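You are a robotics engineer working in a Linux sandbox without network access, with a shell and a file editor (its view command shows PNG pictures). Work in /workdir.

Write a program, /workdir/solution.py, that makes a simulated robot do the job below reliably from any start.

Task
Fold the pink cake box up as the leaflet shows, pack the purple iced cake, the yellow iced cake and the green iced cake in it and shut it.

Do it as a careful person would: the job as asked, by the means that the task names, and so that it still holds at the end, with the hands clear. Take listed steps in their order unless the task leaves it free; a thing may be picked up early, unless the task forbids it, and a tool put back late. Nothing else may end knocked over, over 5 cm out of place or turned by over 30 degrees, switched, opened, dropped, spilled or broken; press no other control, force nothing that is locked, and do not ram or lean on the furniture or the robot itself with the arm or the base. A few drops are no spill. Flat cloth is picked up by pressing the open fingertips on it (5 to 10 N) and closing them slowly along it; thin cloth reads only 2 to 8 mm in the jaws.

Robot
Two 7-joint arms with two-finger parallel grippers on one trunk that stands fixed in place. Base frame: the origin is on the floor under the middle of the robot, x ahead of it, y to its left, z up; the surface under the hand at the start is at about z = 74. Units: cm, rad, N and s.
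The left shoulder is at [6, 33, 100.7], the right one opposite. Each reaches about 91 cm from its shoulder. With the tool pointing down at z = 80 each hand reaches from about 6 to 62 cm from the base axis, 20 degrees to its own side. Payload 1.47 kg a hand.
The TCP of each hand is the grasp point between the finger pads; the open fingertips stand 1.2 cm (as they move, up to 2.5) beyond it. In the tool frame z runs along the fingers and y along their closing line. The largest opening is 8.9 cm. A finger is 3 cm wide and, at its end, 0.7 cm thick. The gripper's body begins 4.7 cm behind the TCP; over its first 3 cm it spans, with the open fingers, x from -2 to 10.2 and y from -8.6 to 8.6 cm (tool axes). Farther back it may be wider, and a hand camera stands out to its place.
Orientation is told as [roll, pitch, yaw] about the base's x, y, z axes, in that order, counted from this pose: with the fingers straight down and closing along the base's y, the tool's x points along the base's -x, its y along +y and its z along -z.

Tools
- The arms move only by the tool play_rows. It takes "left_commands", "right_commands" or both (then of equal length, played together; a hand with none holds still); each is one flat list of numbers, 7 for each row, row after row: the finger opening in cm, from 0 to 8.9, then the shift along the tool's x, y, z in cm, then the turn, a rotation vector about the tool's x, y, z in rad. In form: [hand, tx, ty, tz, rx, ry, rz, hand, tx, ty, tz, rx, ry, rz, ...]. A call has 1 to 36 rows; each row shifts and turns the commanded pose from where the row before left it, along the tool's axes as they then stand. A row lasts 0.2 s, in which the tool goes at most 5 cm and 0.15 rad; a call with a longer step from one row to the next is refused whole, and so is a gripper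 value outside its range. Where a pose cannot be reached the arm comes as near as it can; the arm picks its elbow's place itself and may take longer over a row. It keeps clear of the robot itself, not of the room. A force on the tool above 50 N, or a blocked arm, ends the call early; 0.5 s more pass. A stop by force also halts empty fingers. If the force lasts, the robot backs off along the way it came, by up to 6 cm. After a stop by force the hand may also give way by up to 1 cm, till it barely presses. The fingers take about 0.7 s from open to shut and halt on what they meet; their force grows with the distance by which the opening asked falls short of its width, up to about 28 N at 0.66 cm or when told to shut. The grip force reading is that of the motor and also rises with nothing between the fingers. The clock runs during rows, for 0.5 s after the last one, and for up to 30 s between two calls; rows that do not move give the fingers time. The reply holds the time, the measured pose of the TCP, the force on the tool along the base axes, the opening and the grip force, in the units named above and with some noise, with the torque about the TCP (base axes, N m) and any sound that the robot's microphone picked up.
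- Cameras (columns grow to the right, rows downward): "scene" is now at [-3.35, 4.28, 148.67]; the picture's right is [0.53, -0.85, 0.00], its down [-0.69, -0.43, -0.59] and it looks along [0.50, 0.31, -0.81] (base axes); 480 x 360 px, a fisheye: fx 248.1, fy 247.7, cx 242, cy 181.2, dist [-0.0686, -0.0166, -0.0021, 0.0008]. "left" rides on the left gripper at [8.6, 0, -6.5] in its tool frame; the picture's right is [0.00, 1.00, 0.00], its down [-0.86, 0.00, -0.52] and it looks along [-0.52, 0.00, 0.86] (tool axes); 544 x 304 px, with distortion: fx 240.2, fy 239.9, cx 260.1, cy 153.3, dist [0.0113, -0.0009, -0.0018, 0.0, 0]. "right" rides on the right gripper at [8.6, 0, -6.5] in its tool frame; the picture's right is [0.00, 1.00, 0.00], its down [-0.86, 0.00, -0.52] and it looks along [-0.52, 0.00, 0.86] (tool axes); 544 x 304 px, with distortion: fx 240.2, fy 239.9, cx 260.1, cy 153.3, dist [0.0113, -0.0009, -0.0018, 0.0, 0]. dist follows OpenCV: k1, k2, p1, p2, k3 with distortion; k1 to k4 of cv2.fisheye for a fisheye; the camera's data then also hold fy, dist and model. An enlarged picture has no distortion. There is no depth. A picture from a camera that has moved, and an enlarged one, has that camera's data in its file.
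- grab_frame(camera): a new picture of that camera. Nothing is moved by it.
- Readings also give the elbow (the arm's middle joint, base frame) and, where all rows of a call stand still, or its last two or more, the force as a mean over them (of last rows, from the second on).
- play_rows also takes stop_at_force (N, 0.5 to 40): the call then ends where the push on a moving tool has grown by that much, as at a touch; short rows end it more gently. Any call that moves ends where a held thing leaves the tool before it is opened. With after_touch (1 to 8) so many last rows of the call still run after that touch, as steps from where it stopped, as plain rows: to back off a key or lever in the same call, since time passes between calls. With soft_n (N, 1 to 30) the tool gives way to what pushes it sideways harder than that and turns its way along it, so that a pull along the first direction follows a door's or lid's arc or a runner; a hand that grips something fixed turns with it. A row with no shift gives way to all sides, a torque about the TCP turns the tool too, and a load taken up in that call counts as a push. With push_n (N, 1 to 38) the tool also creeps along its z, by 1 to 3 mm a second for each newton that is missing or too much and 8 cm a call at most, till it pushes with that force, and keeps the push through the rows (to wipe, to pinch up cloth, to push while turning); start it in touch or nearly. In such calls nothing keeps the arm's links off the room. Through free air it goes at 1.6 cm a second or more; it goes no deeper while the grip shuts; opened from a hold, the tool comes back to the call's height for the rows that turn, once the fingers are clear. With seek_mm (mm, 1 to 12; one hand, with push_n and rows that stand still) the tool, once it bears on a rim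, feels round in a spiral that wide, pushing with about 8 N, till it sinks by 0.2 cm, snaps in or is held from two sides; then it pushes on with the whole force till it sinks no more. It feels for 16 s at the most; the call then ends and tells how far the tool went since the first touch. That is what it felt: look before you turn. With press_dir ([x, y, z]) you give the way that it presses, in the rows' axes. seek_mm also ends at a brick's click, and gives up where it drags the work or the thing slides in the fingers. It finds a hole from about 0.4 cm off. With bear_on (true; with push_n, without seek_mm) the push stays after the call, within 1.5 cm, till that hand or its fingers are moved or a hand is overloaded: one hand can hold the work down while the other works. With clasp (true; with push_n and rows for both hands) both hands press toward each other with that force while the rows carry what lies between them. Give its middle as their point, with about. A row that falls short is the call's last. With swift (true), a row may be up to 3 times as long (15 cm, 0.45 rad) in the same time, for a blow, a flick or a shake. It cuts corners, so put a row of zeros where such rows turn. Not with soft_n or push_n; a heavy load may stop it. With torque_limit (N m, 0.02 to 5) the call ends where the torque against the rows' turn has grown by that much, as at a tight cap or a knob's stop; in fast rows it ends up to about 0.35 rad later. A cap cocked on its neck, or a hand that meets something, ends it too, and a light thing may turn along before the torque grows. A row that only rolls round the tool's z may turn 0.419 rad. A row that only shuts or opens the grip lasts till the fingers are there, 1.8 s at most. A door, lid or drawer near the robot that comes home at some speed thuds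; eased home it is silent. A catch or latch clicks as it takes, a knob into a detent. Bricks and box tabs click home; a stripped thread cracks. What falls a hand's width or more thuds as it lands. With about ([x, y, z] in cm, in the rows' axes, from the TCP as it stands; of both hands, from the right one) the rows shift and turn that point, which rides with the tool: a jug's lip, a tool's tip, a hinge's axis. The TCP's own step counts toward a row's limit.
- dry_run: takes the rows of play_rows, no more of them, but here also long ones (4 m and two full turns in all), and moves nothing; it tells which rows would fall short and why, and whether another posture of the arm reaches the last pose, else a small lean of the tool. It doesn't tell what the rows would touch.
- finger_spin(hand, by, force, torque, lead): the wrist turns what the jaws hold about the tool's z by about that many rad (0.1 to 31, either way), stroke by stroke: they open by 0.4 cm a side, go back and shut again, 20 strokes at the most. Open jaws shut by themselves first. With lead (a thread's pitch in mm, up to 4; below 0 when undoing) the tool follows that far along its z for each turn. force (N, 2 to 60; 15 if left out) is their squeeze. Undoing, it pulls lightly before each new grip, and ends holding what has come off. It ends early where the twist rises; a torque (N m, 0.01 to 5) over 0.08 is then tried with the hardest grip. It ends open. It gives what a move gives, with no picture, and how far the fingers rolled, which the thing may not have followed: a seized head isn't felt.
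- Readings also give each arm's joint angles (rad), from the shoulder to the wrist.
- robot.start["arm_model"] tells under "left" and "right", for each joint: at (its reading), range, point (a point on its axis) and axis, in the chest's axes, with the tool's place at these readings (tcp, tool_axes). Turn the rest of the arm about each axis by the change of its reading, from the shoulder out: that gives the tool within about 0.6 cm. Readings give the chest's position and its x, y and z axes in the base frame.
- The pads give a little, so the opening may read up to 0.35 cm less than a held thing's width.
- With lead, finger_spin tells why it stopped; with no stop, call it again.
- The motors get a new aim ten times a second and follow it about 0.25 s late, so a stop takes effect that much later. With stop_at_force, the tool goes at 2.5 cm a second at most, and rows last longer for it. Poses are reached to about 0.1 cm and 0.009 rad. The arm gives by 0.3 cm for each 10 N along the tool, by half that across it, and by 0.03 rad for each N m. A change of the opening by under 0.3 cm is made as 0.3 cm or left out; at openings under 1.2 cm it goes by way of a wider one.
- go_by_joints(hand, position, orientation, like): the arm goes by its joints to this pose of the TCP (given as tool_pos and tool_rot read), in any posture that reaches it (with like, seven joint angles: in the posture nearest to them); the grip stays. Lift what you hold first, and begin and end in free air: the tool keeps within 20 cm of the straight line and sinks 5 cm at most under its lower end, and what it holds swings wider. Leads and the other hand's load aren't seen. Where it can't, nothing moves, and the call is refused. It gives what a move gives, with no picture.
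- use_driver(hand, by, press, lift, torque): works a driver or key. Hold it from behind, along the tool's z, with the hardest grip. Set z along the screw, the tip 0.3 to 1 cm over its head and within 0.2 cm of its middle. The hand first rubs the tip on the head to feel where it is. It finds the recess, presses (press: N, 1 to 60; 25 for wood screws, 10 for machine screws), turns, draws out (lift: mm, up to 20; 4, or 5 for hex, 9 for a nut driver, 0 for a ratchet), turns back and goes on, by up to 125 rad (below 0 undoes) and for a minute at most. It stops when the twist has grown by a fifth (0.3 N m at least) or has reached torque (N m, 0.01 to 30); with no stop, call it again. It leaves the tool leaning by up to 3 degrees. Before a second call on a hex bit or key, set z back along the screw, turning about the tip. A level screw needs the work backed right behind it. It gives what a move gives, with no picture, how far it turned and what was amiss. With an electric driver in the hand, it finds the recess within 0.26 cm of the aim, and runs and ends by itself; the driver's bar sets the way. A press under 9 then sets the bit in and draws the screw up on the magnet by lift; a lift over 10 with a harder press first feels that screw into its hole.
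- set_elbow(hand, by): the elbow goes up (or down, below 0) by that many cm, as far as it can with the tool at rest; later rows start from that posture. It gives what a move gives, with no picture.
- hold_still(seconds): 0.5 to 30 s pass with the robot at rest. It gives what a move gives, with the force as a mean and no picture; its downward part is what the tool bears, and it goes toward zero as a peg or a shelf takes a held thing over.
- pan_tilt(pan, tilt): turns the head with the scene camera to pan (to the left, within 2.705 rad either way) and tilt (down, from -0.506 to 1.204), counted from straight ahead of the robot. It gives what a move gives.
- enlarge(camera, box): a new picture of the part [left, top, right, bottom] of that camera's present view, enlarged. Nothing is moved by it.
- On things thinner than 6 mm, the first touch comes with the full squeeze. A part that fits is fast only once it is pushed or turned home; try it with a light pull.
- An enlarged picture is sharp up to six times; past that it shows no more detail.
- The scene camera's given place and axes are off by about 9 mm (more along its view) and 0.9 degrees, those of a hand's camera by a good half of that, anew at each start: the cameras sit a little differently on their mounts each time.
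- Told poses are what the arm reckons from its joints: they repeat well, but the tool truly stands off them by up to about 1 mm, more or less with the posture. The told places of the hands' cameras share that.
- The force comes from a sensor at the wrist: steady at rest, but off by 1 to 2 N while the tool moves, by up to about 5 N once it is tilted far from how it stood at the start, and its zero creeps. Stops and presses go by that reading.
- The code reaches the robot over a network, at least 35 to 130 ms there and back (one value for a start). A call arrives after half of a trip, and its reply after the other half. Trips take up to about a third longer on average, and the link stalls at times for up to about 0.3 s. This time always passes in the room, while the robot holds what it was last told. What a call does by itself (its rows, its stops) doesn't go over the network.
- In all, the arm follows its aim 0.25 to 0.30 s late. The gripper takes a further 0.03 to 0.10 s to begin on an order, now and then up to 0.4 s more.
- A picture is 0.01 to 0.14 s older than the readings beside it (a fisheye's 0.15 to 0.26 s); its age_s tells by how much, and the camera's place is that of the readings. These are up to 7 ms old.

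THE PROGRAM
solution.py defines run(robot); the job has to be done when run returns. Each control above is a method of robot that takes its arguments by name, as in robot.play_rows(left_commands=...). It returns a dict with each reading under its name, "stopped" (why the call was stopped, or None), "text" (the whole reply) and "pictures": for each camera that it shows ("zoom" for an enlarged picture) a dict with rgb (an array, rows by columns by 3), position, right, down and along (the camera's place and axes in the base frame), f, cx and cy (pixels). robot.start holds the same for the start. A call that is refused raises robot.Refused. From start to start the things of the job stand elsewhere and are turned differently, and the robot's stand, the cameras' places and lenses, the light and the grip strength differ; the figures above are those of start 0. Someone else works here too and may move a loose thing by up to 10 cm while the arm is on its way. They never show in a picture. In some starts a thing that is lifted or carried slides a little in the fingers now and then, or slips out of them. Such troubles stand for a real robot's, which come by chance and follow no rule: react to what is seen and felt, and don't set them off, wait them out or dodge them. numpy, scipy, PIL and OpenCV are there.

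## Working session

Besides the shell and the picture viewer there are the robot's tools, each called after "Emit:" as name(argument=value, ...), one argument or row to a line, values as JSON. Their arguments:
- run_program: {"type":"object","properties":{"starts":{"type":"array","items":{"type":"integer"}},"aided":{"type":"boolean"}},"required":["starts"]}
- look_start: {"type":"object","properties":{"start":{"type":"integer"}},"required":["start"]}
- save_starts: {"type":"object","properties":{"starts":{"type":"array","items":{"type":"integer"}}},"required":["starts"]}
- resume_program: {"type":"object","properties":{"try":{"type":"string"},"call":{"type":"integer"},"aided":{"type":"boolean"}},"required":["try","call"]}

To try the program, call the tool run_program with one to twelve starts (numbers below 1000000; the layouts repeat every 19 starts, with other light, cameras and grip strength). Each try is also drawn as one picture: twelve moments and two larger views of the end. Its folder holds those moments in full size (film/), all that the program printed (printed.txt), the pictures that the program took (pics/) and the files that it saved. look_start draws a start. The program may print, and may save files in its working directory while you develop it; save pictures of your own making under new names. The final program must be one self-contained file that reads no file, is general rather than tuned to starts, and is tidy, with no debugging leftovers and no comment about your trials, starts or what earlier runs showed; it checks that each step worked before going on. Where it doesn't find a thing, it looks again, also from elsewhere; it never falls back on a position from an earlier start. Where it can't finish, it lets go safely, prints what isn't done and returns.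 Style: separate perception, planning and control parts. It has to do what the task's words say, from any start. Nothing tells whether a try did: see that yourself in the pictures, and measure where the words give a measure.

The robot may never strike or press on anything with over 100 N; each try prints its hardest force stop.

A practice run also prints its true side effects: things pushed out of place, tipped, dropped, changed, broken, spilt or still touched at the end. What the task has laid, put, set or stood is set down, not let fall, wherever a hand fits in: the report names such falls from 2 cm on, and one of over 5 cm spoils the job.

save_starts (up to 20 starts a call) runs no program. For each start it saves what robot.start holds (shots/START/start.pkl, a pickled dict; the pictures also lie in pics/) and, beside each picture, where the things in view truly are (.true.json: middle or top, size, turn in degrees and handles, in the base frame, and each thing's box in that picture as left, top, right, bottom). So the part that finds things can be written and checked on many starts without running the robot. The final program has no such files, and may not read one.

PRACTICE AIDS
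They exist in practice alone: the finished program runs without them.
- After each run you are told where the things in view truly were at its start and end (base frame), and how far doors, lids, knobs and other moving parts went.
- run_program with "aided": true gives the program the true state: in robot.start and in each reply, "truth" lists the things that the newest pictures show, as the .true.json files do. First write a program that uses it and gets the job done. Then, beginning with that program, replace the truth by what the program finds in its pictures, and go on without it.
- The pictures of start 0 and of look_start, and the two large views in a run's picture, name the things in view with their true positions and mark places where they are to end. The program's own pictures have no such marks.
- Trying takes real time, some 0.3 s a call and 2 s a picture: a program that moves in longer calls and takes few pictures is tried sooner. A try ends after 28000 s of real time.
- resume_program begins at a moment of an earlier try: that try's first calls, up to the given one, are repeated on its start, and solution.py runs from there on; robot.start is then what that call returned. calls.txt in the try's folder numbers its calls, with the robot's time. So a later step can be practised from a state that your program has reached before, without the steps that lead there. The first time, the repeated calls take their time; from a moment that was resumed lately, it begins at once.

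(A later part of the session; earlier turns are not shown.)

```bash
cd /workdir; cat src/p3.py
```

```text
# ======================================================================================================
# Planning
# ======================================================================================================

# A hand's pose: the point between the fingertips, the tool's axes and the opening. None means "as before".
Pose = namedtuple('Pose', 'tip rot gap', defaults=(None, None, None))
STAY = Pose()
POINTING_DOWN = np.diag([-1.0, 1.0, -1.0])
CAMERA_PLACE, CAMERA_AXIS = vec(8.6, 0, -6.5), vec(-0.52, 0, 0.854)
WRIST = 24.7            # from the TCP back to the wrist
REACH = 69.5            # from the shoulder to the wrist


def stance(yaw, lean=0, toward=0):
    """Tool axes with the wrist leant toward a bearing. At yaw -180 the jaws close along y, the camera at +x."""
    return turn(level(toward + 90), lean) @ turn(UP, yaw) @ POINTING_DOWN


def tip_length(gap):
    """How far the fingertips stand beyond the TCP."""
    return np.sqrt(30.25 - (gap / 2 - 0.92) ** 2) - 2.96


def wrist(pose):
    return pose.tip - (tip_length(pose.gap) + WRIST) * pose.rot[:, 2]


def within_reach(pose, shoulder):
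    """The pose, leant about its tip toward the shoulder as far as the arm's length asks."""
    for _ in range(4):
        stretch = wrist(pose) - shoulder
        axis = np.cross(pose.rot[:, 2], stretch) / norm(stretch) * max(0, norm(stretch) - REACH) / WRIST
        pose = pose._replace(rot=Rotation.from_rotvec(axis).as_matrix() @ pose.rot)
    return pose


def trace(start, ways, step, swing):
    """Cut the straight lines through some poses into rows."""
    path = []
    for way in ways:
        end = Pose(*[old if new is None else new for old, new in zip(start, way)])
        shift, opening = end.tip - start.tip, end.gap - start.gap
        twist = Rotation.from_matrix(start.rot.T @ end.rot).as_rotvec()
        count = int(max(norm(shift) / step, norm(twist) / swing, abs(opening) / 2.5)) + 1
        path += [Pose(start.tip + t * shift, start.rot @ Rotation.from_rotvec(t * twist).as_matrix(),
                      start.gap + t * opening) for t in np.arange(1, count + 1) / count]
        start = end
    return path


class Arm:
    """An arm's kinematics, for choosing postures with the elbow up and the joints off their limits."""

    def __init__(self, start, side):
        model, chest, axes = start['arm_model'][side], vec(*start['chest position']), vec(*start['chest axes'])
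        self.zero, (self.lowest, self.highest) = vec(*model['at']), vec(*model['range']).T
        self.points, self.axes = chest + model['point'] @ axes, model['axis'] @ axes
        self.tcp, self.rot = chest + model['tcp'] @ axes, (model['tool_axes'] @ axes).T
        self.shoulder = self.points[0]

    def forward(self, joints):
        turns = Rotation.from_rotvec(self.axes * (joints - self.zero)[:, None]).as_matrix()
        rot, shift, points, axes = np.eye(3), np.zeros(3), np.zeros((7, 3)), np.zeros((7, 3))
        for i in range(7):
            points[i], axes[i] = rot @ self.points[i] + shift, rot @ self.axes[i]
            rot = rot @ turns[i]
            shift = points[i] - rot @ self.points[i]
        return rot @ self.tcp + shift, rot @ self.rot, points, axes

    def swivel(self, joints):
        shoulder, _, _, elbow, wrist = self.forward(joints)[2][:5]
        along = (wrist - shoulder) / norm(wrist - shoulder)
        top = UP - along * along[2]
        return np.arctan2((elbow - shoulder) @ np.cross(top, along), (elbow - shoulder) @ top)

    def solve(self, tcp, rot, swivel, joints):
        for _ in range(30):
            at, axes_at, points, axes = self.forward(joints)
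            now = self.swivel(joints)
            error = np.r_[(tcp - at) / 30, Rotation.from_matrix(rot @ axes_at.T).as_rotvec(), swivel - now]
            if np.abs(error).max() < 1e-3:
                return wrap(joints, -np.pi, 2 * np.pi)
            swivel_slope = [(self.swivel(joints + 1e-4 * step) - now) / 1e-4 for step in np.eye(7)[:4]] + [0] * 3
            slope = np.vstack([np.cross(axes, at - points).T / 30, axes.T, swivel_slope])
            change = slope.T @ np.linalg.solve(slope @ slope.T + 1e-4 * np.eye(7), error)
            joints = joints + change * min(1, 0.5 / np.abs(change).max())
        return None

    def posture(self, tcp, rot, present, wall, may_flip):
        x, y, _ = tcp - WRIST * rot[:, 2] - self.shoulder
        best = (np.inf, None)
        for swivel in (0, -20, 20, -40):
            for bend in ((0, 0.9), (0, -0.7), (1.4, 0.7), (-1.4, 0.7)):
                if best[0] < abs(swivel) / 40:
                    continue
                guess = vec(np.arctan2(y, x) * self.axes[0, 2], 0.4, 0, 1.9, *bend, 0)
                joints = self.solve(tcp, rot, np.radians(swivel), guess)
                margin = 0 if joints is None else np.minimum(joints - self.lowest, self.highest - joints).min()
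                if margin > 0.05 and (may_flip or joints[5] > 0):
                    cost = (abs(swivel) / 40 + 6 * max(0, 0.5 - margin) + 0.1 * np.abs(joints - present).sum()
                            + 0.3 * abs(joints[4]) + 3 * max(0, 0.4 - abs(joints[5]))
                            + max(0, self.forward(joints)[2][2:, 1].max() + 12 - wall))
                    best = min(best, (cost, joints), key=lambda option: option[0])
        return best[1]


def passing_height(box, start, end):
    """How high a fingertip has to go between two points (box frame): over a raised lid that is near its way."""
    corners = box.frame.to_local(np.concatenate([slab[0] for slab in box.slabs().values()]))
    near = norm((np.linspace(start, end, 12)[:, None] - corners)[..., :2]).min(0) < 11
    top = corners[near, 2].max(initial=0)
    return top + 6 if top > 10 else 0


def view_pose(target, bearing, height, shoulder):
    """A pose whose camera looks at the target from that bearing, or from as near to it as the arm reaches."""
    rot, camera = stance(bearing - 180), target + height * (UP + 0.6 * level(bearing))
    stretch = camera - rot @ (CAMERA_PLACE + WRIST * UP) - shoulder
    camera = camera - stretch * (1, 1, 0) * max(0, 1 - (REACH - 3.5) / norm(stretch))
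    rot = Rotation.from_rotvec(np.cross(rot @ CAMERA_AXIS, (target - camera) / norm(target - camera))).as_matrix() @ rot
    return Pose(camera - rot @ (CAMERA_PLACE - tip_length(8.9) * UP), rot, 8.9)


# ------------------------------------------------------------------------------ laying out the table

def work_frame(table, height):
    """Where the box is folded: in reach of both hands, with room for them all round."""
    y = min(table.left - 47, max(8, table.right + 28))
    x = max(table.front + 15, min(47, table.far - 28, 54 - 0.6 * y))
    return Frame(x, y, height)


def slide_path(start, goal, table):
    """The frames that the blank goes through: it shifts to the goal early, while it turns about its middle."""
    swing, first, last = wrap(goal.yaw - start.yaw), start.to_world(MIDDLE), goal.to_world(MIDDLE)
    frames = [start]
    for t in np.linspace(0, 1, int(max(abs(swing) / 3, norm(last - first) / 0.4)) + 3)[1:]:
        yaw = start.yaw + t * swing
        frame = Frame(*(first + min(1, 2.5 * t) * (last - first) - turn(UP, yaw) @ MIDDLE), yaw)
        frame.origin[0] -= max(0, frame.to_world(BLANK)[:, 0].max() + 2 - table.far)
        frames.append(frame)
    return frames


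def first_stroke(frames):
    """As many of the frames as the hands can take the blank through before they step round or creep off it."""
    travel = np.cumsum([before.distance(after) for before, after in zip(frames, frames[1:])])
    return frames[:np.searchsorted(travel, travel[-1] / np.ceil(travel[-1] / 22)) + 2]


def slide_spots(frames, wall):
    """Where on the blank the left and the right fingertip press to take it through these frames: on opposite
    outer panels, as nearly side by side as can be."""
    pairs = vec(((0, 25), (0, -13.7)), ((10.9, 8.7), (-10.9, -9)), ((-10.9, 8.7), (10.9, -9)), ((11.2, 0), (-11.2, 0)))
    pairs = np.pad(np.vstack([pairs, pairs[:, ::-1]]), ((0, 0), (0, 0), (0, 1)))

    def merit(pair):
        left, right = np.transpose([frame.to_world(pair)[:, 1] for frame in frames])
        return (left - right).min() / norm(pair[0] - pair[1]) - max(0, left.max() + 14 - wall)

    return dict(zip((LEFT, RIGHT), max(pairs, key=merit)))


def slide_poses(frames, spot, shoulder):
    """A fingertip's poses on that spot, in the world. It turns with the blank, and ends a little beyond the goal
    because it creeps on the card."""
    farthest = max(frames, key=lambda frame: norm(frame.to_world(spot) - shoulder))
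    upright = Pose(farthest.to_world(spot), stance(farthest.yaw - frames[len(frames) // 2].yaw - 180), 0)
    rot = farthest.rot.T @ within_reach(upright, shoulder).rot
    spot = spot + np.clip(12 * rot[:, 2], -1, 1) * (1, 1, 0)
    poses = [Pose(frame.to_world(spot), frame.rot @ rot, 0) for frame in frames]
    last_step = poses[-1].tip - poses[-2].tip
    return poses + [Pose(poses[-1].tip + 0.6 * last_step / (norm(last_step) + 1e-6), poses[-1].rot, 0)]


def out_of_the_way(points, frames, margin=0.0):
    """Which points lie clear of the sliding blank, and of the hands that fold it in its last frame."""
    x, y, _ = frames[-1].to_local(points).T
    clear = (y > 32.5 + margin) | ((y < -20 - margin) & (np.abs(x) > 7 + margin))
    bearings = np.transpose([level(bearing) for bearing in range(0, 360, 10)])
    for frame in frames:
        clear &= (frame.to_local(points) @ bearings - (BLANK @ bearings).max(0)).max(-1) > 3.8 + margin
    return clear


# --------------------------------------------------------------------------------- carrying the cakes

SLOTS = [vec(x, 0.6, 2 * HALF) for x in (-4.95, 0, 4.95)]
CARRY, OVER_WALL = 3.0, WALL + 0.9      # heights of a carried cake's foot


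class Grasp(namedtuple('Grasp', 'yaw lean lengthwise')):
    """A way to hold a cake: by its ends or by its sides, with the hand leant away from its camera."""

    @property
    def shut(self):
        return 5.4 if self.lengthwise else 3.75

    @property
    def height(self):
        return max(0.6, 0.3 + 1.5 * abs(sin(self.lean)))

    @property
    def fits_tray(self):
        return self.lengthwise and not self.lean

    def at(self, foot):
        return Pose(foot + self.height * UP, stance(self.yaw, self.lean, self.yaw), self.shut + 2.6)


class Surroundings:
    """What a hand at a cake has to keep clear of, in the world: wall, leaflet, the other cakes and raised panels."""
    BODY = vec(*[(x, y * side, -7.2) for x, y in ((10.2, 1.6), (2, 8.6), (-2, 8.6)) for side in (-1, 1)], (-6, 0, -15))

    def __init__(self, table, shoulder, box, cakes):
        self.table, self.shoulder, self.cakes = table, shoulder, vec(*[cake.centre for cake in cakes])
        edges = np.vstack([np.vstack(np.linspace(face, np.roll(face, 1, 0), 12)) for face, _ in box.slabs().values()])
        heights = edges[:, 2] - box.frame.origin[2]
        self.low, self.high = edges[heights > 1], edges[heights > 6]

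    def room(self, pose):
        def distance(parts, points):
            return norm((parts[:, None] - points)[..., :2]).min(initial=np.inf)

        corners = vec(*[(x, y * (pose.gap / 2 + 0.8), 0) for x in (-1.5, 1.5) for y in (-1, 1)])
        fingers, body = pose.tip + corners @ pose.rot.T, pose.tip + self.BODY @ pose.rot.T
        stretch = wrist(pose) + CARRY * UP - self.shoulder
        forearm = wrist(pose) - 7.6 * stretch / norm(stretch)
        return min(self.table.wall - body[:, 1].max(), self.table.wall - 10.5 - forearm[1],
                   self.table.far - body[:, 0].max(), REACH + 1 - norm(stretch), distance(fingers, self.cakes) - 3,
                   distance(fingers, self.low), distance(body, self.high) - 1.5)

    def grasp(self, cake):
        """Take the cake by its ends with an upright hand if there is room for that."""
        def merit(grasp):
            return (min(self.room(grasp.at(cake.centre)), 1.5) + 0.7 * grasp.lengthwise - abs(grasp.lean) / 40
                    - abs(grasp.yaw + 180) / 1000)

        forearm = heading(*(cake.centre - self.shoulder)[:2])
        bearings = [wrap(cake.yaw + 90 * quarter) for quarter in range(4)]
        return max((Grasp(bearing - 180, lean, bool(quarter % 2)) for quarter, bearing in enumerate(bearings)
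                    for lean in (0, -12, 12, 24, 36) if abs(wrap(bearing - forearm)) < 150), key=merit)

    def parking_spot(self, cake, grasp, frames):
        """The nearest free spot on this hand's side of the box, from which the cake can go straight to the tray."""
        spots = self.table.free_spots(6)
        spots = spots[out_of_the_way(spots, frames, 1.5) & (frames[-1].to_local(spots)[:, 1] * self.shoulder[1] > 0)]
        for spot in spots[np.argsort(norm(spots - cake.centre))]:
            if norm(spot - self.cakes).min() > 8 and self.room(grasp.at(spot)) > 1:
                later = self.grasp(cake._replace(centre=spot))
                if later.fits_tray and self.room(later.at(spot)) > 1.7:
                    return spot
        raise Trouble('there is no free spot for a cake')


def route_to_slot(start, slot, side):
    """Way points of a cake's foot (box frame): low over the table, round the raised lid, then over the wall.
    The hand has room to turn at the second one."""
    if side == LEFT:
        lane = np.clip(start[1], 30, 35)
        approach = [(start[0], lane, start[2]), (15.5, lane, CARRY), (15.5, slot[1] + 3, CARRY),
                    (12.5, slot[1], OVER_WALL)]
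    else:
        approach = [(start[0], -16, start[2]), (slot[0], -16, CARRY), (slot[0], -11.5, OVER_WALL)]
    return vec(*approach, (*slot[:2], OVER_WALL))


# ------------------------------------------------------------------------------------ folding strokes

# One hand holds the box down while the other folds: which hand, where, how it stands and how it pulls.
Hold = namedtuple('Hold', 'side spot rot pull')
FLOOR_FAR = Hold(LEFT, vec(2, 0, 0), stance(-180, 45, 60), vec(5, 0))
FLOOR_NEAR = Hold(RIGHT, vec(-1, 0, 0), stance(-30, 45, -120), vec(-5, 0))
FLOOR_BACK = Hold(LEFT, vec(0, 2.5, 0), stance(-180, 38, 90), vec(0, 0))
LID_FAR = Hold(RIGHT, vec(2, 17.5, 0), stance(-180, 45, -80), vec(5, 0))
LID_NEAR = Hold(RIGHT, vec(-2, 17.5, 0), stance(-180, 45, -100), vec(-5, 0))
LID_BACK = Hold(RIGHT, vec(0, 12.5, 0), stance(-180, 42, -90), vec(0, -4))

# A crease keeps half of its bend, and a little more if it is held there for some seconds. The flap is left
# short of square, so that it bears on the inner wall and keeps the lid shut.
Fold = namedtuple('Fold', 'hold yaw bend dwell least')
FOLDS = {
    'near side': Fold(FLOOR_FAR, -270, 151, 8, 84),
    'far side': Fold(FLOOR_NEAR, -90, 148, 8, 84),
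    'far back ear': Fold(FLOOR_NEAR, -90, 150, 8, 70),
    'near back ear': Fold(FLOOR_NEAR, -90, 150, 8, 70),
    'far front ear': Fold(FLOOR_BACK, -270, 153, 8, 70),
    'near front ear': Fold(FLOOR_BACK, -270, 153, 8, 70),
    'near wing': Fold(LID_FAR, -90, 153, 8, 84),
    'far wing': Fold(LID_NEAR, -90, 153, 8, 84),
    'flap': Fold(LID_BACK, -180, 120, 0.5, 50),
}


class Lever:
    """Poses in which the pad of the outer finger works on a panel that turns about a level hinge."""
    GAP = 3.0

    def __init__(self, name, yaw, length=None):
        panel = PANELS[name]
        self.hinge, self.outward, self.ground = panel.hinge, panel.outward, 0.2
        self.length = length or ((panel.outline - panel.hinge) @ panel.outward).max()
        self.rot = stance(yaw, 10, heading(*panel.outward[:2]))
        self.pad = self.rot[:, 1] * np.sign(self.rot[:, 1] @ self.outward) * self.GAP / 2

    def at(self, out, up):
        return Pose(self.hinge + out * self.outward + up * UP - self.pad, self.rot, self.GAP)

    def place(self, pose):
        point = pose.tip + self.pad - self.hinge
        return vec(point @ self.outward, point[2])

    def under_edge(self, angle, depth=0.9, shortening=0):
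        out, up = (self.length - shortening) * ray(angle)
        return self.at(out + 0.18 * depth, max(up - depth, self.ground))

    def on_face(self, angle):
        return self.at(*((self.length - 0.9) * ray(angle) + 0.15 * ray(angle - 90) + (0, HALF)))


def ear_pose(name, yaw, angle, gap=0, up=0):
    """The shut fingers against the outer face of an ear that stands at that angle. They rise a little on the way,
    so that the ear's end does not catch on the floor."""
    mirror = np.sign(PANELS[name].hinge)
    along, face = mirror * level(90 + angle), mirror * level(angle)
    lean, upright = np.interp(angle, (45, 90), (8, 0)), stance(yaw)
    finger = 1.5 * abs(face @ upright[:, 0]) + (1.15 + 0.016 * lean) * abs(face @ upright[:, 1])
    tip = mirror * (HALF_WIDTH, 6.4, 0) + 3.4 * along + (HALF + gap + finger) * face + (0.8 + up - 0.018 * lean) * UP
    return Pose(tip, stance(yaw, lean, 90 - 90 * mirror[0]), 0)


# The front wall is rolled in the plane x = 0; points are (y, z) from its foot.

def jaws(outer, inner):
    """The pose that puts the two fingertips at these points."""
    y, z = (outer + inner) / 2
    return Pose(vec(0, y - HALF_DEPTH, z), stance(-180, heading(*(inner - outer)), -90), norm(inner - outer))


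def on_inner_wall(wall, roll, distance, lean=0):
    """Where the inner fingertip bears on the inner wall, rolled that far from a front wall at that angle."""
    chain = WALL * ray(180 - wall) + 0.65 * ray(180 - wall - min(0.8 * roll, 88)) + distance * ray(180 - wall - roll)
    return chain + (0, HALF) + (HALF + 0.65 * max(0, sin(wall + roll + lean))) * ray(270 - wall - roll)


def one_finger(point, lean):
    return jaws(point - 4.4 * ray(lean), point)


def pushing_over():
    """The inner fingertip stands the front wall up and tips the inner wall over the ears."""
    stages = [(wall, wall / 8, 58) for wall in (45, 60, 75, 90)] + [(91, 35, 58), (91, 60, 52), (91, 85, 40),
                                                                    (90, 110, 25)]
    return [one_finger(vec(-11, 12), 55), one_finger(vec(-11, 5.2), 58),
            *[one_finger(on_inner_wall(wall, roll, 2.9, lean), lean) for wall, roll, lean in stages]]


def regaining_wall():
    """The outer pad stands up a wall that was rolled and has sprung back."""
    outer = [vec(-4.5, 9), vec(-4.5, 1), vec(-2.4, 1.2), vec(-1.2, 1.9), vec(-0.5, 2.4), vec(-HALF, 2.6)]
    return [jaws(point, point + 7.2 * ray(25)) for point in outer] + [straddle(89, 110, 2.6, 3.2)]


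def straddle(wall, roll, height, distance):
    return jaws(vec(0, HALF) + height * ray(180 - wall) + HALF * ray(270 - wall), on_inner_wall(wall, roll, distance))


def squeeze(gap, height):
    return jaws(vec(-HALF, height), vec(gap - HALF, height))


# The lid is worked in the same plane; points are (y, z) in the box frame.

def on_lid(wall, lid, distance, off=HALF):
    return vec(HALF_DEPTH, HALF) + WALL * ray(wall) + distance * ray(wall + lid) + off * ray(wall + lid - 90)


def lifting_flap(angle):
    """The jaws hold the flap and have raised the lid's end to that angle."""
    lean = 0.42 * angle
    return Pose(vec(0, *(on_lid(0.8 * angle, 0.27 * angle, LID, 0) + 1.47 * ray(90 + lean))), stance(-180, lean, -90))


def pushing_lid(wall, lid, distance=10.4):
    """The shut fingers behind the lid: as a ramp under its end at first, then with their tip on its face."""
    lean = np.interp(wall + lid, (15, 60), (28, 45))
    if wall + lid + lean < 90:
        tip = on_lid(wall, lid, LID + HALF) - 0.9 * ray(180 - lean) - (LID + HALF - distance) * ray(90 - lean)
    else:
        tip = on_lid(wall, lid, distance) + 0.65 * ray(-lean) * np.sign(sin(wall + lid + lean))
    return Pose(vec(0, *tip), stance(-180, lean, 90), 0)


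def swinging_lid(bent):
    """The stroke that stands the back wall up and then takes the lid to 60 degrees. A lid that has been bent
    before gives way sooner than the wall does, so it is pushed near its hinge and drawn forward."""
    if bent:
        stages = [(45, 25, 3.2), (65, 35, 2), (90, 45, 1.5), (90, 52, 2), (90, 58, 3), (90, 60, 6.7)]
    else:
        stages = [(38, 5), *[(wall, wall / 8) for wall in range(45, 91, 5)],
                  *[(90, lid, np.interp(lid, (15, 60), (10.4, 6.7))) for lid in range(15, 61, 5)]]
    return [pushing_lid(*stage) for stage in stages]


def guiding_flap(lid, flap, distance, gap=0):
    """The shut fingers bend the flap in, with the back wall upright and the lid at that angle."""
    angle = 90 + lid + flap
    point = on_lid(90, lid, LID, 0) + distance * ray(angle) + (HALF + gap) * ray(angle - 90)
    return Pose(vec(0, *(point - 0.65 * ray(55))), stance(-180, 55, -90), 0)
```

```bash
cd /workdir; cat src/p5.py
```

```text
# ======================================================================================================
# The job
# ======================================================================================================

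class Job:
    ATTEMPTS = 6

    def __init__(self, robot):
        self.box = Box(Frame(*AHEAD))
        self.rig = Rig(robot, self.box)
        self.left, self.right = self.rig.hands[LEFT], self.rig.hands[RIGHT]
        self.table = self.goal = self.hold = None
        self.cakes = {}

    def steps(self):
        def folds(*names):
            return [(f'fold the {name}', self.fold, name) for name in names]

        return [('find the blank and the cakes', self.survey),
                ('slide the blank into place', self.place_blank),
                *folds('near side', 'far side', 'far back ear', 'near back ear', 'far front ear', 'near front ear'),
                ('raise the front wall', self.raise_front_wall),
                ('roll the inner wall over the ears', self.roll_inner_wall),
                *folds('near wing', 'far wing', 'flap'),
                ('raise the back wall', self.raise_back_wall),
                *[(f'pack the {colour} cake', self.pack, colour) for colour in CAKES],
                ('check the packing', self.check_packing),
                ('shut the lid', self.shut_lid)]

    def run(self):
        steps = self.steps()
        while steps and self.persist(*steps[0]):
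            steps.pop(0)
        print('Not done: ' + ', '.join(step[0] for step in steps) if steps else 'The box is folded, packed and shut.')

    def persist(self, title, action, *arguments):
        for _ in range(self.ATTEMPTS):
            try:
                action(*arguments)
                return True
            except Trouble as trouble:
                print(f'Could not {title}: {trouble}')
                self.stand_clear()
        return False

    # -------------------------------------------------------------------------------- hands at rest

    def other(self, hand):
        return self.left if hand is self.right else self.right

    def rest(self, hand):
        x, y, z = self.box.frame.to_world(MIDDLE)
        y = min(y + 25, self.rig.wall - 12) if hand is self.left else y - 33
        hand.jump(self.rig.local(vec(np.clip(x - 3, 36, 46), y, z + 18), stance(-180)))

    def pin(self, hold):
        """Have the box held down in that way; returns the free hand."""
        holder = self.rig.hands[hold.side]
        if self.hold is not hold:
            self.unpin()
            self.rest(self.other(holder))
            holder.jump(Pose(hold.spot + 12 * UP, hold.rot, 0))
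            self.locate(self.left, self.right)
            self.hold = hold
            holder.hold_down(hold)
        return self.other(holder)

    def unpin(self):
        if self.hold:
            holder = self.rig.hands[self.hold.side]
            self.rest(self.other(holder))
            self.hold = None
            holder.let_up()

    def stand_clear(self):
        """After trouble: let go of everything and draw both hands back."""
        first = self.other(self.rig.hands[self.hold.side]) if self.hold else self.left
        self.hold = None
        for hand in (first, self.other(first)):
            with suppress(Trouble):
                hand.withdraw()

    # ------------------------------------------------------------------------------------- looking

    def close_up(self):
        return self.rig.zoom(np.concatenate([slab[0] for slab in self.box.slabs().values()]))

    def locate(self, *hands):
        """Bring the box's frame up to date, from the head camera and these hands' cameras."""
        def fits(reaches):
            for _ in range(3):
                before = self.box.frame
                share, length = fit_box(self.box, pictures, reaches=reaches)
                if self.box.frame.distance(before) < 0.4:
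                    break
            return share > (0.4 if self.box.frame.distance(known) < 0.6 else 0.6) and length > 25

        pictures, known = [hand.look() for hand in hands] + [self.close_up()], self.box.frame
        if not fits((1.2, 0.5, 0.3)):
            self.box.frame, _ = search_box(self.rig.look(SCENE), self.box)
            pictures[-1] = self.close_up()
            if not fits((2.5, 1.2, 0.5, 0.3)):
                self.box.frame = known
                raise Trouble('the box is not where it was, and is not to be seen')
        return pictures

    def measure(self, name, pictures, lowest, highest):
        angle = measure_crease(self.box, pictures, name, lowest, highest)
        self.box.set_angle(name, angle)
        return angle

    def views(self, hand, *spots):
        """A picture for each (shift in y from the blank's middle, bearing of the camera)."""
        pictures = []
        for shift, bearing in spots:
            target = self.box.frame.to_world(MIDDLE) + (0, shift, 0)
            hand.jump(self.rig.local(*view_pose(target, bearing, 25, hand.arm.shoulder)))
            pictures.append(hand.look())
        return pictures

    def calibrate(self, pictures):
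        for picture in pictures:
            learn_cast(picture, self.box)
        share, length = fit_box(self.box, pictures, True, (3.5, 2, 1, 0.5, 0.3))
        if share < 0.75 or length < 150:
            raise Trouble('the pictures of the blank do not agree')

    def see_cake(self, colour, pictures, near, reach):
        """Note where the cake is; ovals that lie in front of the box's panels are print."""
        found = []
        for picture in pictures:
            for cake in find_cakes(picture, colour, near, reach):
                pixel = picture.project(cake.centre + ICING_HIGH * UP)[None, None]
                if self.in_tray(cake):
                    found += find_cakes(picture, colour, cake.centre, 6, ICING_IN_TRAY) or [cake]
                elif not covered(silhouette(picture, self.box), pixel).any():
                    found.append(cake)
        if found:
            self.cakes[colour] = min(found, key=lambda cake: cake.misfit)
        return bool(found)

    def in_tray(self, cake):
        return bool(np.all(np.abs(self.box.frame.to_local(cake.centre)[:2]) < (HALF_WIDTH - 1.5, HALF_DEPTH - 1.5)))

    def search_cake(self, colour, pictures=()):
        """Look for a cake all over the table: with the head camera first, then with the hands' cameras."""
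        middle = self.box.frame.to_world(MIDDLE)
        if self.see_cake(colour, [*pictures, self.rig.look(SCENE)], middle, 48):
            return
        for hand, shift in ((self.left, 25), (self.right, -25), (self.left, 12), (self.right, -10)):
            target = vec(middle[0], min(middle[1] + shift, self.rig.wall - 14), middle[2])
            hand.jump(self.rig.local(*view_pose(target, 0, 29, hand.arm.shoulder)))
            pictures = [hand.look(), self.rig.look(SCENE)]
            self.rest(hand)
            if self.see_cake(colour, pictures, middle, 48):
                return
        raise Trouble(f'the {colour} cake is not to be seen')

    # ------------------------------------------------------------------------------- getting ready

    def find_blank(self):
        for pan in (0.25, 0.7, -0.2):
            self.rig.call('pan_tilt', pan=pan, tilt=0.95)
            self.rig.wait(0.5)
            picture = self.rig.look(SCENE)
            guess_cast(picture)
            self.box.frame, score = search_box(picture, self.box)
            if score > 0.55:
                fit_box(self.box, [picture], reaches=(2, 1))
                return
            self.right.jump(self.rig.local(AHEAD + (-10, -45, 28), stance(-180)))
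        raise Trouble('the blank is not to be seen')

    def survey(self):
        """Find the blank, feel the table's height, calibrate the cameras on the blank and map the table."""
        self.find_blank()
        self.rest(self.right)
        self.left.jump(self.rig.local(self.box.frame.to_world(MIDDLE + 14 * UP), stance(-180), 0))
        self.left.touch(Pose(MIDDLE + 2.5 * UP), 5)
        touched = self.box.frame.to_world(self.left.pose(measured=True).tip)
        self.box.frame.origin[2] = touched[2] - 2 * HALF - 0.05
        self.left.shift(0, 0, 14)
        pictures = self.views(self.left, (0, 0), (0, -90), (16, -90)) + [self.rig.look(SCENE)]
        pictures += self.views(self.left, (-3, 90))
        self.calibrate(pictures + [self.close_up()])
        if np.any(np.abs(self.box.frame.to_local(touched) - MIDDLE) > (7.5, 19, 1)):
            raise Trouble('the blank has moved')
        self.map_table(pictures)
        self.rest(self.left)
        pictures += self.views(self.right, (-8, 0), (-6, -90)) + [self.rig.look(SCENE)]
        self.rest(self.right)
        pictures += [self.rig.look(SCENE), self.close_up()]
        self.calibrate(pictures)
        for colour in CAKES:
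            self.search_cake(colour, pictures)
        self.map_table(pictures)
        self.goal = work_frame(self.table, self.box.frame.origin[2])

    def map_table(self, pictures):
        for colour in CAKES:
            self.see_cake(colour, pictures, self.box.frame.to_world(MIDDLE), 48)
        self.table = Table(pictures, self.box, self.cakes.values())
        self.rig.wall = self.table.wall

    def place_blank(self):
        """Move the cakes out of the way, and slide the blank stroke by stroke to where it is folded."""
        for _ in range(16):
            self.rest(self.left)
            self.rest(self.right)
            self.locate(self.left, self.right)
            frames = slide_path(self.box.frame, self.goal, self.table)
            pictures = [self.rig.look(SCENE)]
            for colour in CAKES:
                self.see_cake(colour, pictures, self.box.frame.to_world(MIDDLE), 48)
            in_the_way = [colour for colour in CAKES if not out_of_the_way(self.cakes[colour].centre, frames)]
            if in_the_way:
                for colour in in_the_way:
                    hand = self.hand_for(colour)
                    self.take(colour, hand)
                    self.park(colour, hand, frames)
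            elif norm(self.box.frame.origin - self.goal.origin) > 1.2 or abs(wrap(self.box.frame.yaw)) > 4:
                self.slide(first_stroke(frames))
            else:
                pictures = self.views(self.left, (0, -90), (0, 90))
                self.rest(self.left)
                pictures += self.views(self.right, (-5, 180), (-5, 0))
                self.rest(self.right)
                return self.calibrate(pictures + [self.close_up()])
        raise Trouble('the blank does not get there')

    def slide(self, frames):
        """Press on the blank with a fingertip of each hand and take it through these frames."""
        spots = slide_spots(frames, self.rig.wall)
        paths = {hand: slide_poses(frames, spots[side], hand.arm.shoulder) for side, hand in self.rig.hands.items()}
        for hand, (first, *_) in paths.items():
            hand.jump(self.rig.local(first.tip + 10 * UP, first.rot, 0))
        self.locate(self.left, self.right)
        if self.box.frame.distance(frames[0]) > 1.5:
            return
        for hand, path in paths.items():
            hand.touch(self.rig.local(path[0].tip + 1.5 * UP), 1.8)
            height = hand.pose().tip[2] - 0.3
            paths[hand] = [self.rig.local(pose.tip + height * UP, pose.rot) for pose in path]
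        self.rig.move({hand: path[:1] for hand, path in paths.items()})
        self.rig.move(paths, stop_at_force=34)
        self.rig.move({hand: [Pose(hand.pose().tip + 7 * UP)] for hand in paths})
        self.box.frame = frames[-1]

    # ---------------------------------------------------------------------------------------- cakes

    def hand_for(self, colour):
        middle = self.box.frame.to_world(MIDDLE)
        return self.left if self.cakes[colour].centre[1] > middle[1] else self.right

    def surroundings(self, colour, hand):
        others = [cake for other, cake in self.cakes.items() if other != colour]
        return Surroundings(self.table, hand.arm.shoulder, self.box, others)

    def take(self, colour, hand):
        """Look at the cake from just above it, grip it gently and lift it."""
        for _ in range(6):
            expected = self.cakes[colour]
            grasp = self.surroundings(colour, hand).grasp(expected)
            hand.jump(self.rig.local(*grasp.at(expected.centre + 8.5 * UP)))
            if not self.see_cake(colour, [hand.look()], expected.centre, 15):
                self.rest(hand)
                self.search_cake(colour)
                continue
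            foot, twist = self.cakes[colour].centre, wrap(self.cakes[colour].yaw - expected.yaw, -90, 180)
            if norm(foot - expected.centre) > 1.5 or abs(twist) > 20:
                continue
            grasp = grasp._replace(yaw=grasp.yaw + twist)
            if not self.reach_round(colour, hand, grasp):
                hand.shift(0, 0, 8.5)
                continue
            hand.move(Pose(gap=grasp.shut), STAY, STAY, STAY)
            hand.grasp = grasp
            hand.shift(0, 0, OVER_WALL if self.in_tray(self.cakes[colour]) else CARRY, step=1.5)
            return self.check_held(colour, hand)
        raise Trouble(f'the {colour} cake does not keep still')

    def reach_round(self, colour, hand, grasp):
        """Lower the open fingers round the cake for as long as it is seen in its place."""
        foot = self.cakes[colour].centre
        hand.move(self.rig.local(*grasp.at(foot + 2.5 * UP)), step=2)
        if not shows_cake(hand.look(), colour, foot):
            return False
        hand.come_down(self.rig.local(*grasp.at(foot)), force=2.5)
        return shows_cake(hand.look(), colour, foot)

    def check_held(self, colour, hand):
        squeeze, picture = hand.read('gripper_force'), hand.look()
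        squeeze = max(squeeze, hand.read('gripper_force'))
        if squeeze < 0.4 or not shows_cake(picture, colour, self.box.frame.to_world(hand.foot())):
            raise Trouble(f'the {colour} cake is not in the hand')

    def set_down(self, colour, hand, foot):
        """Lower the cake to that place in the box's frame, let go, and see that it stands there."""
        self.check_held(colour, hand)
        hand.carry(foot + UP, step=1.2)
        grasp, hand.grasp = hand.grasp, None
        hand.move(Pose(foot + (grasp.height - 0.1) * UP), STAY, step=0.6)
        hand.move(Pose(gap=grasp.shut + 1.6), STAY, STAY, Pose(foot + 9 * UP))
        self.cakes[colour] = self.cakes[colour]._replace(centre=self.box.frame.to_world(foot * (1, 1, 0)))
        if not shows_cake(hand.look(), colour, self.box.frame.to_world(foot)):
            raise Trouble(f'the {colour} cake is not where it was put')

    def park(self, colour, hand, frames):
        """Set the held cake down out of the way."""
        spot = self.surroundings(colour, hand).parking_spot(self.cakes[colour], hand.grasp, frames)
        foot = self.box.frame.to_local(spot)
        hand.carry(foot + hand.foot()[2] * UP)
        self.set_down(colour, hand, foot)

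    def pack(self, colour):
        for hand in (self.left, self.right):
            self.rest(hand)
        self.locate(self.right)
        self.search_cake(colour)
        hand, slot, cake = self.hand_for(colour), SLOTS[CAKES.index(colour)], self.cakes[colour]
        askew = abs(wrap(cake.yaw - self.box.frame.yaw - 90, -90, 180))
        if np.all(np.abs(self.box.frame.to_local(cake.centre) - slot) < (0.4, 1.5, 1)) and askew < 12:
            return
        self.take(colour, hand)
        if not hand.grasp.fits_tray:
            self.park(colour, hand, [self.box.frame])
            self.take(colour, hand)
        if not hand.grasp.fits_tray:
            raise Trouble('there is no room to take it by its ends')
        route = route_to_slot(hand.foot(), slot, hand.side)
        hand.carry(*route[:2])
        hand.jump(hand.pose()._replace(rot=stance(-180)))
        hand.carry(*route[2:])
        self.set_down(colour, hand, slot)
        hand.move(*[Pose(point * (1, 1, 0) + 12 * UP) for point in route[:0:-1]])

    def check_packing(self):
        self.rest(self.left)
        self.right.jump(Pose(vec(0, -8, 12), stance(-180)))
        picture, _ = self.locate(self.right)
        for colour, slot in zip(CAKES, SLOTS):
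            if not shows_cake(picture, colour, self.box.frame.to_world(slot)):
                self.pack(colour)

    # -------------------------------------------------------------------------------------- folding

    def fold(self, name):
        """Fold a side, ear, wing or the flap; bend it further if it springs back too far."""
        fold, is_ear = FOLDS[name], name.endswith('ear')
        hand, bend = self.pin(fold.hold), fold.bend
        for _ in range(2):
            (self.sweep_ear if is_ear else self.bend_over)(hand, name, fold._replace(bend=bend))
            self.box.set_angle(name, 0.58 * bend)
            angle = self.check_fold(hand, name)
            if angle >= fold.least:
                return
            bend += 6
        raise Trouble(f'it stands at {angle:.0f} degrees')

    def check_fold(self, hand, name):
        ears = [ear for ear, panel in PANELS.items() if panel.parent == name]
        for ear in ears:
            self.box.set_angle(ear, -20)
        pictures = self.locate(hand)
        angle = self.measure(name, pictures, -60 if name.endswith('ear') else 0, 106)
        for ear in ears:
            self.measure(ear, pictures, -60, 30)
        return angle

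    def prise(self, hand, lever, start, push, stages, back):
        """Raise a panel that lies flat or nearly, by the pad's friction on its edge, and let it sink back."""
        length, rise = lever.length, lever.length * sin(start)
        edge = length * cos(start) - 0.18 * rise
        idle = hand.touch(lever.at(length + 0.7, 0.7), 1.3, force=2)
        ground = lever.ground = lever.place(hand.pose(measured=True))[1] - 0.05

        def felt(a):
            return (hand.force() - idle) @ (lever.outward * cos(a) + UP * sin(a))

        hand.move(lever.at(length + 0.7, ground), lever.at(edge - 0.6, ground), step=0.4)
        hand.move(lever.at(edge - 0.6 - np.clip((push - 2 - felt(start)) / 16, 0, 0.5), ground), step=0.4)
        lever.hinge = lever.hinge + lever.outward * np.clip(lever.place(hand.pose(True))[0] + 0.15 - edge, -0.4, 0.4)
        radius, angle = length + lever.place(hand.pose())[0] - edge, start

        def on_arc(r, a):
            return lever.at(r * cos(a) - 0.18 * rise, ground + r * sin(a) - rise + 0.02 * np.clip(a - start, 0, 12))

        for stage in (stage for stage in stages if stage > start):
            if felt(angle) < 2:
                raise Trouble('the edge slipped off the pad')
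            radius -= np.clip((push - felt(angle)) / 16, -0.4, 0.4)
            hand.move(*[on_arc(radius, a) for a in np.linspace(angle, stage, 4)])
            angle = stage
        sinking = [on_arc(radius + (length - 0.1 - radius) * t ** 3, angle + (max(back, start) - angle) * t)
                   for t in np.linspace(0.1, 1, 10)]
        hand.move(*sinking, lever.at(length + 0.7, max(length * sin(back) - rise, ground + 0.15)),
                  lever.at(length + 0.7, ground + 0.15), step=0.6)

    def reach_for(self, hand, lever, name):
        """Bring the hand over a panel's edge and look; returns the angle at which the panel stands."""
        hand.jump(lever.at(lever.length + 0.7, 10))
        pictures = self.locate(hand)
        if name not in self.box.loose:
            self.box.set_angle(name, 0)
            return 0
        return self.measure(name, pictures, 0, 120)

    def bend_over(self, hand, name, fold):
        lever = Lever(name, fold.yaw)
        length, start = lever.length, self.reach_for(hand, lever, name)
        if start < 22:
            self.prise(hand, lever, start, 9 if name == 'flap' else 11, (6, 16, 30, 45, 60), 30)
        else:
            hand.move(lever.at(length + 0.7, 0.5))
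        aim = fold.bend + 4
        hand.move(*[lever.under_edge(a) for a in range(20, 81, 10)],
                  *[lever.on_face(a) for a in np.linspace(90, aim, 8)], step=0.8)
        for _ in range(5):
            out, up = lever.place(hand.pose(measured=True))
            lacking = fold.bend - wrap(heading(out, up - HALF), -90) - 0.5
            if lacking < 1.5 or norm(hand.force()) > 25:
                break
            aim += min(8, 1.3 * lacking)
            hand.move(lever.on_face(aim), step=0.3)
        self.rig.wait(fold.dwell)
        sprung = 0.6 * fold.bend
        hand.move(*[lever.on_face(a) for a in np.linspace(aim, sprung, 7)],
                  *[lever.at(length * cos(sprung) + 0.4, up) for up in (length + 0.3, 10)], step=0.8)

    def sweep_ear(self, hand, name, fold):
        def at(angle, gap=0, up=0):
            return ear_pose(name, fold.yaw, angle, gap, up)

        start = min(-35, self.box.angles[name] - 12)
        hand.jump(at(start, 0.6, 9))
        self.locate(hand)
        hand.move(at(start, 0.6))
        hand.move(*[at(a) for a in np.linspace(start, fold.bend, 14)], step=1.2)
        self.rig.wait(fold.dwell)
        hand.move(*[at(a) for a in np.linspace(fold.bend, 80, 6)], at(80, up=9), step=1.5)

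    def raise_front_wall(self):
        """Stand the front wall up with the inner wall on top of it; it springs back half way."""
        hand, lever = self.pin(FLOOR_BACK), Lever('front wall', -180, 9.15)
        start = self.reach_for(hand, lever, 'front wall')
        if start < 6:
            self.prise(hand, lever, start, 8.5, (4, 12, 22), 5)
        else:
            hand.move(lever.at(lever.length + 0.7, 0.5))
        ways = [lever.under_edge(a, np.interp(a, (40, 61), (0.3, 1)), np.interp(a, (30, 50), (0.55, 0)))
                for a in range(2, 81, 6)] + [lever.on_face(86), lever.on_face(92)]
        hand.move(*ways, STAY, STAY, step=0.8)
        hand.move(*ways[:7:-1], lever.at(6.9, 6.5), lever.at(6.9, 12), step=1)
        self.box.set_angle('front wall', 43)
        angle = self.measure('front wall', self.locate(hand), 0, 100)
        if angle < 30:
            raise Trouble(f'it stands at {angle:.0f} degrees')

    def square_sides(self, hand):
        """Nudge both sides upright, so that their ears lie low enough for the inner wall to pass."""
        for sign in (1, -1):
            above, beside, against = [Pose(vec(sign * x, -3, z), stance(-270), 0)
                                      for x, z in ((10.9, 11), (10.9, 3.95), (9.05, 3.95))]
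            hand.jump(above)
            hand.move(beside)
            hand.move(against, *[STAY] * 5, beside, step=0.6)
            hand.move(above)

    def squeeze_wall(self, hand):
        """Close the jaws on the rolled wall, lifting so that its tabs slide over the floor; regrip if they stall."""
        for _ in range(4):
            hand.move(squeeze(2.8, 1.3), STAY, squeeze(2.2, 1.3), STAY, STAY, squeeze(1.6, 1.7), STAY, STAY, step=0.4)
            for height in (2.1, 2.3, 2.5, 2.7):
                hand.move(squeeze(0.9, height)._replace(gap=0), *[STAY] * 5, step=0.4)
                if hand.read('grip_width') < 1.02:
                    return
            hand.move(Pose(gap=2.8), STAY, STAY, STAY, squeeze(2.8, 2.4), step=0.4)

    def roll_inner_wall(self):
        """Tip the inner wall over the ears, straddle the wall and squeeze until the tabs click into the floor."""
        hand = self.pin(FLOOR_BACK)
        self.square_sides(hand)
        above, *approach = pushing_over()
        if 'inner wall' in self.box.loose:
            hand.jump(regaining_wall()[0], may_flip=False)
            if is_rolled(self.box, self.locate(hand)):
                above, *approach = regaining_wall()
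        hand.jump(above, may_flip=False)
        self.locate(hand)
        hand.move(approach[0])
        hand.move(*approach[1:5], step=0.6)
        self.box.set_angle('wall top', 45)
        self.box.set_angle('inner wall', 55)
        for way in approach[5:] + [straddle(89, 130, 2.55, 2.9), straddle(89, 145, 2.46, 2.8)]:
            hand.move(way, step=0.4, swing=0.06)
            if norm(hand.force()) > 27:
                raise Trouble('the wall jams')
        self.squeeze_wall(hand)
        for force in (27, 36):
            if self.rig.clicks < 2:
                hand.move(*[STAY] * 8, push_n=force)
        hand.shift(0, 0, 1, step=0.5)
        hand.move(Pose(gap=3), STAY, squeeze(3, 11), step=1)
        if self.rig.clicks < 2:
            raise Trouble('the tabs did not click home')
        for name, angle in TRAY.items():
            self.box.set_angle(name, angle, loose=False)

    def raise_back_wall(self):
        """With the tray held by its front wall, lift the lid by its flap and push the back wall upright."""
        self.unpin()
        left, right = self.left, self.right
        right.jump(Pose(vec(0, -6.33, 12), stance(-180), 3))
        left.jump(Pose(vec(0, 24, 12), stance(-180), 3.6))
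        self.locate(left, right)
        right.move(Pose(vec(0, -6.33, 12)), Pose(vec(0, -6.33, 2)), Pose(gap=0.9), Pose(gap=0), STAY, STAY)
        left.move(Pose(vec(0, 24, 12)), Pose(vec(0, 24, 1.6)))
        left.move(Pose(vec(0, 23.25, 1.6), gap=0), STAY, STAY, STAY, step=0.3)
        lifted = [lifting_flap(angle) for angle in range(0, 49, 6)]
        left.move(*lifted, *lifted[:1:-1], step=1.5)
        tip = left.pose().tip
        left.move(Pose(tip + (0, 0.4, 0), gap=3.6), STAY, Pose(tip + (0, 0.5, 5)))
        left.move(Pose(vec(0, 26.5, 11), stance(-180, 15, 90), 0), Pose(vec(0, 26.5, 2.5), stance(-180, 20, 90)),
                  Pose(vec(0, 24, 0.9), stance(-180, 28, 90)))
        pushes = [pushing_lid(wall, wall / 8) for wall in range(10, 91, 5)]
        left.move(*pushes, pushing_lid(90, 15), pushing_lid(90, 20), step=1.2)
        self.rig.wait(8)
        left.move(*pushes[:6:-1], Pose(vec(0, 22, 13), stance(-180, 30, 90)), Pose(vec(0, 26, 20), stance(-180)),
                  step=1.2)
        right.move(Pose(gap=3), STAY, Pose(vec(0, -6.33, 12)))
        self.box.set_angle('back wall', 46)
        self.box.set_angle('lid', 6)
        angle = self.measure('back wall', self.locate(right), 0, 100)
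        if angle < 30:
            raise Trouble(f'it stands at {angle:.0f} degrees')

    def swing_lid(self):
        """With the tray held down by its front wall, push the lid over until its flap hangs above that wall."""
        left, right = self.left, self.right
        self.rest(left)
        right.jump(Pose(vec(0, -8, 12), stance(-180)))
        self.locate(right)
        wall_top = vec(0, -6.15, WALL + 2 * HALF + 0.57)
        right.jump(Pose(wall_top + (0, -2, 8), stance(-180, 62, -90), 0))
        right.touch(Pose(wall_top + 0.6 * UP), 1.5)
        right.press(8, -0.3 * UP)
        stroke = swinging_lid(bent=self.box.angles['lid'] > 20)
        self.box.set_angle('lid', 40)
        left.move(Pose(vec(0, 26, 18), gap=0), Pose(vec(0, 23, 13), stance(-180, 30, 90)), step=1.5)
        if left.move(*stroke, step=1.5, stop_at_force=18):
            raise Trouble('the lid catches')
        tip = right.pose().tip
        right.move(Pose(tip + (0, 0, 0.6)), Pose(tip + (0, -0.5, 1.1)), Pose(tip + (0, -3.5, 1.1)), step=0.4)
        right.update_aim(True)

    def tuck_flap(self, deeper):
        """Guide the flap in behind the inner wall while the lid comes down, and press the lid home.
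        Returns whether that went without a jam."""
        left, right = self.left, self.right
        right.move(guiding_flap(60, 60, 2.4, 1.2), step=1)
        right.move(*[guiding_flap(60, *at) for at in ((62, 2.9), (80, 2.7), (95, 2.5), (108, 2.4, -deeper))], step=0.6)
        stages = [*np.linspace((60, 108, 2.4, -deeper), (77, 118, 1.3, -deeper), 8), (79, 113, 0.95), (81, 106, 0.6)]
        self.rig.move({left: [pushing_lid(90, stage[0], 6.7) for stage in stages],
                       right: [guiding_flap(*stage) for stage in stages]})
        tip = right.pose().tip
        right.move(Pose(tip + (0, -3, 1)), Pose(tip + (0, -6, 6)), step=1.5)
        for lid in (85, 89, 92):
            if norm(left.force()) > 12:
                break
            left.move(pushing_lid(90, lid, 6.7), step=0.4)
        else:
            return True
        left.move(pushing_lid(90, 60, 6.7), step=0.6)
        return False

    def shut_lid(self):
        left, right = self.left, self.right
        self.swing_lid()
        if not any(self.tuck_flap(deeper) for deeper in (0, 0.3, 0.5)):
            raise Trouble('the lid jams')
        self.rig.wait(3)
        left.shift(0, 3, 8, step=1)
        self.rest(left)
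        right.jump(Pose(vec(0, -14, 16), stance(-180)))
        self.rig.wait(3)
        for name, angle in SHUT.items():
            self.box.set_angle(name, angle)
        angle = self.measure('lid', self.locate(right), 30, 100)
        if angle < 84:
            raise Trouble(f'it stands at {angle:.0f} degrees')
        self.rest(right)


def run(robot):
    Job(robot).run()
```

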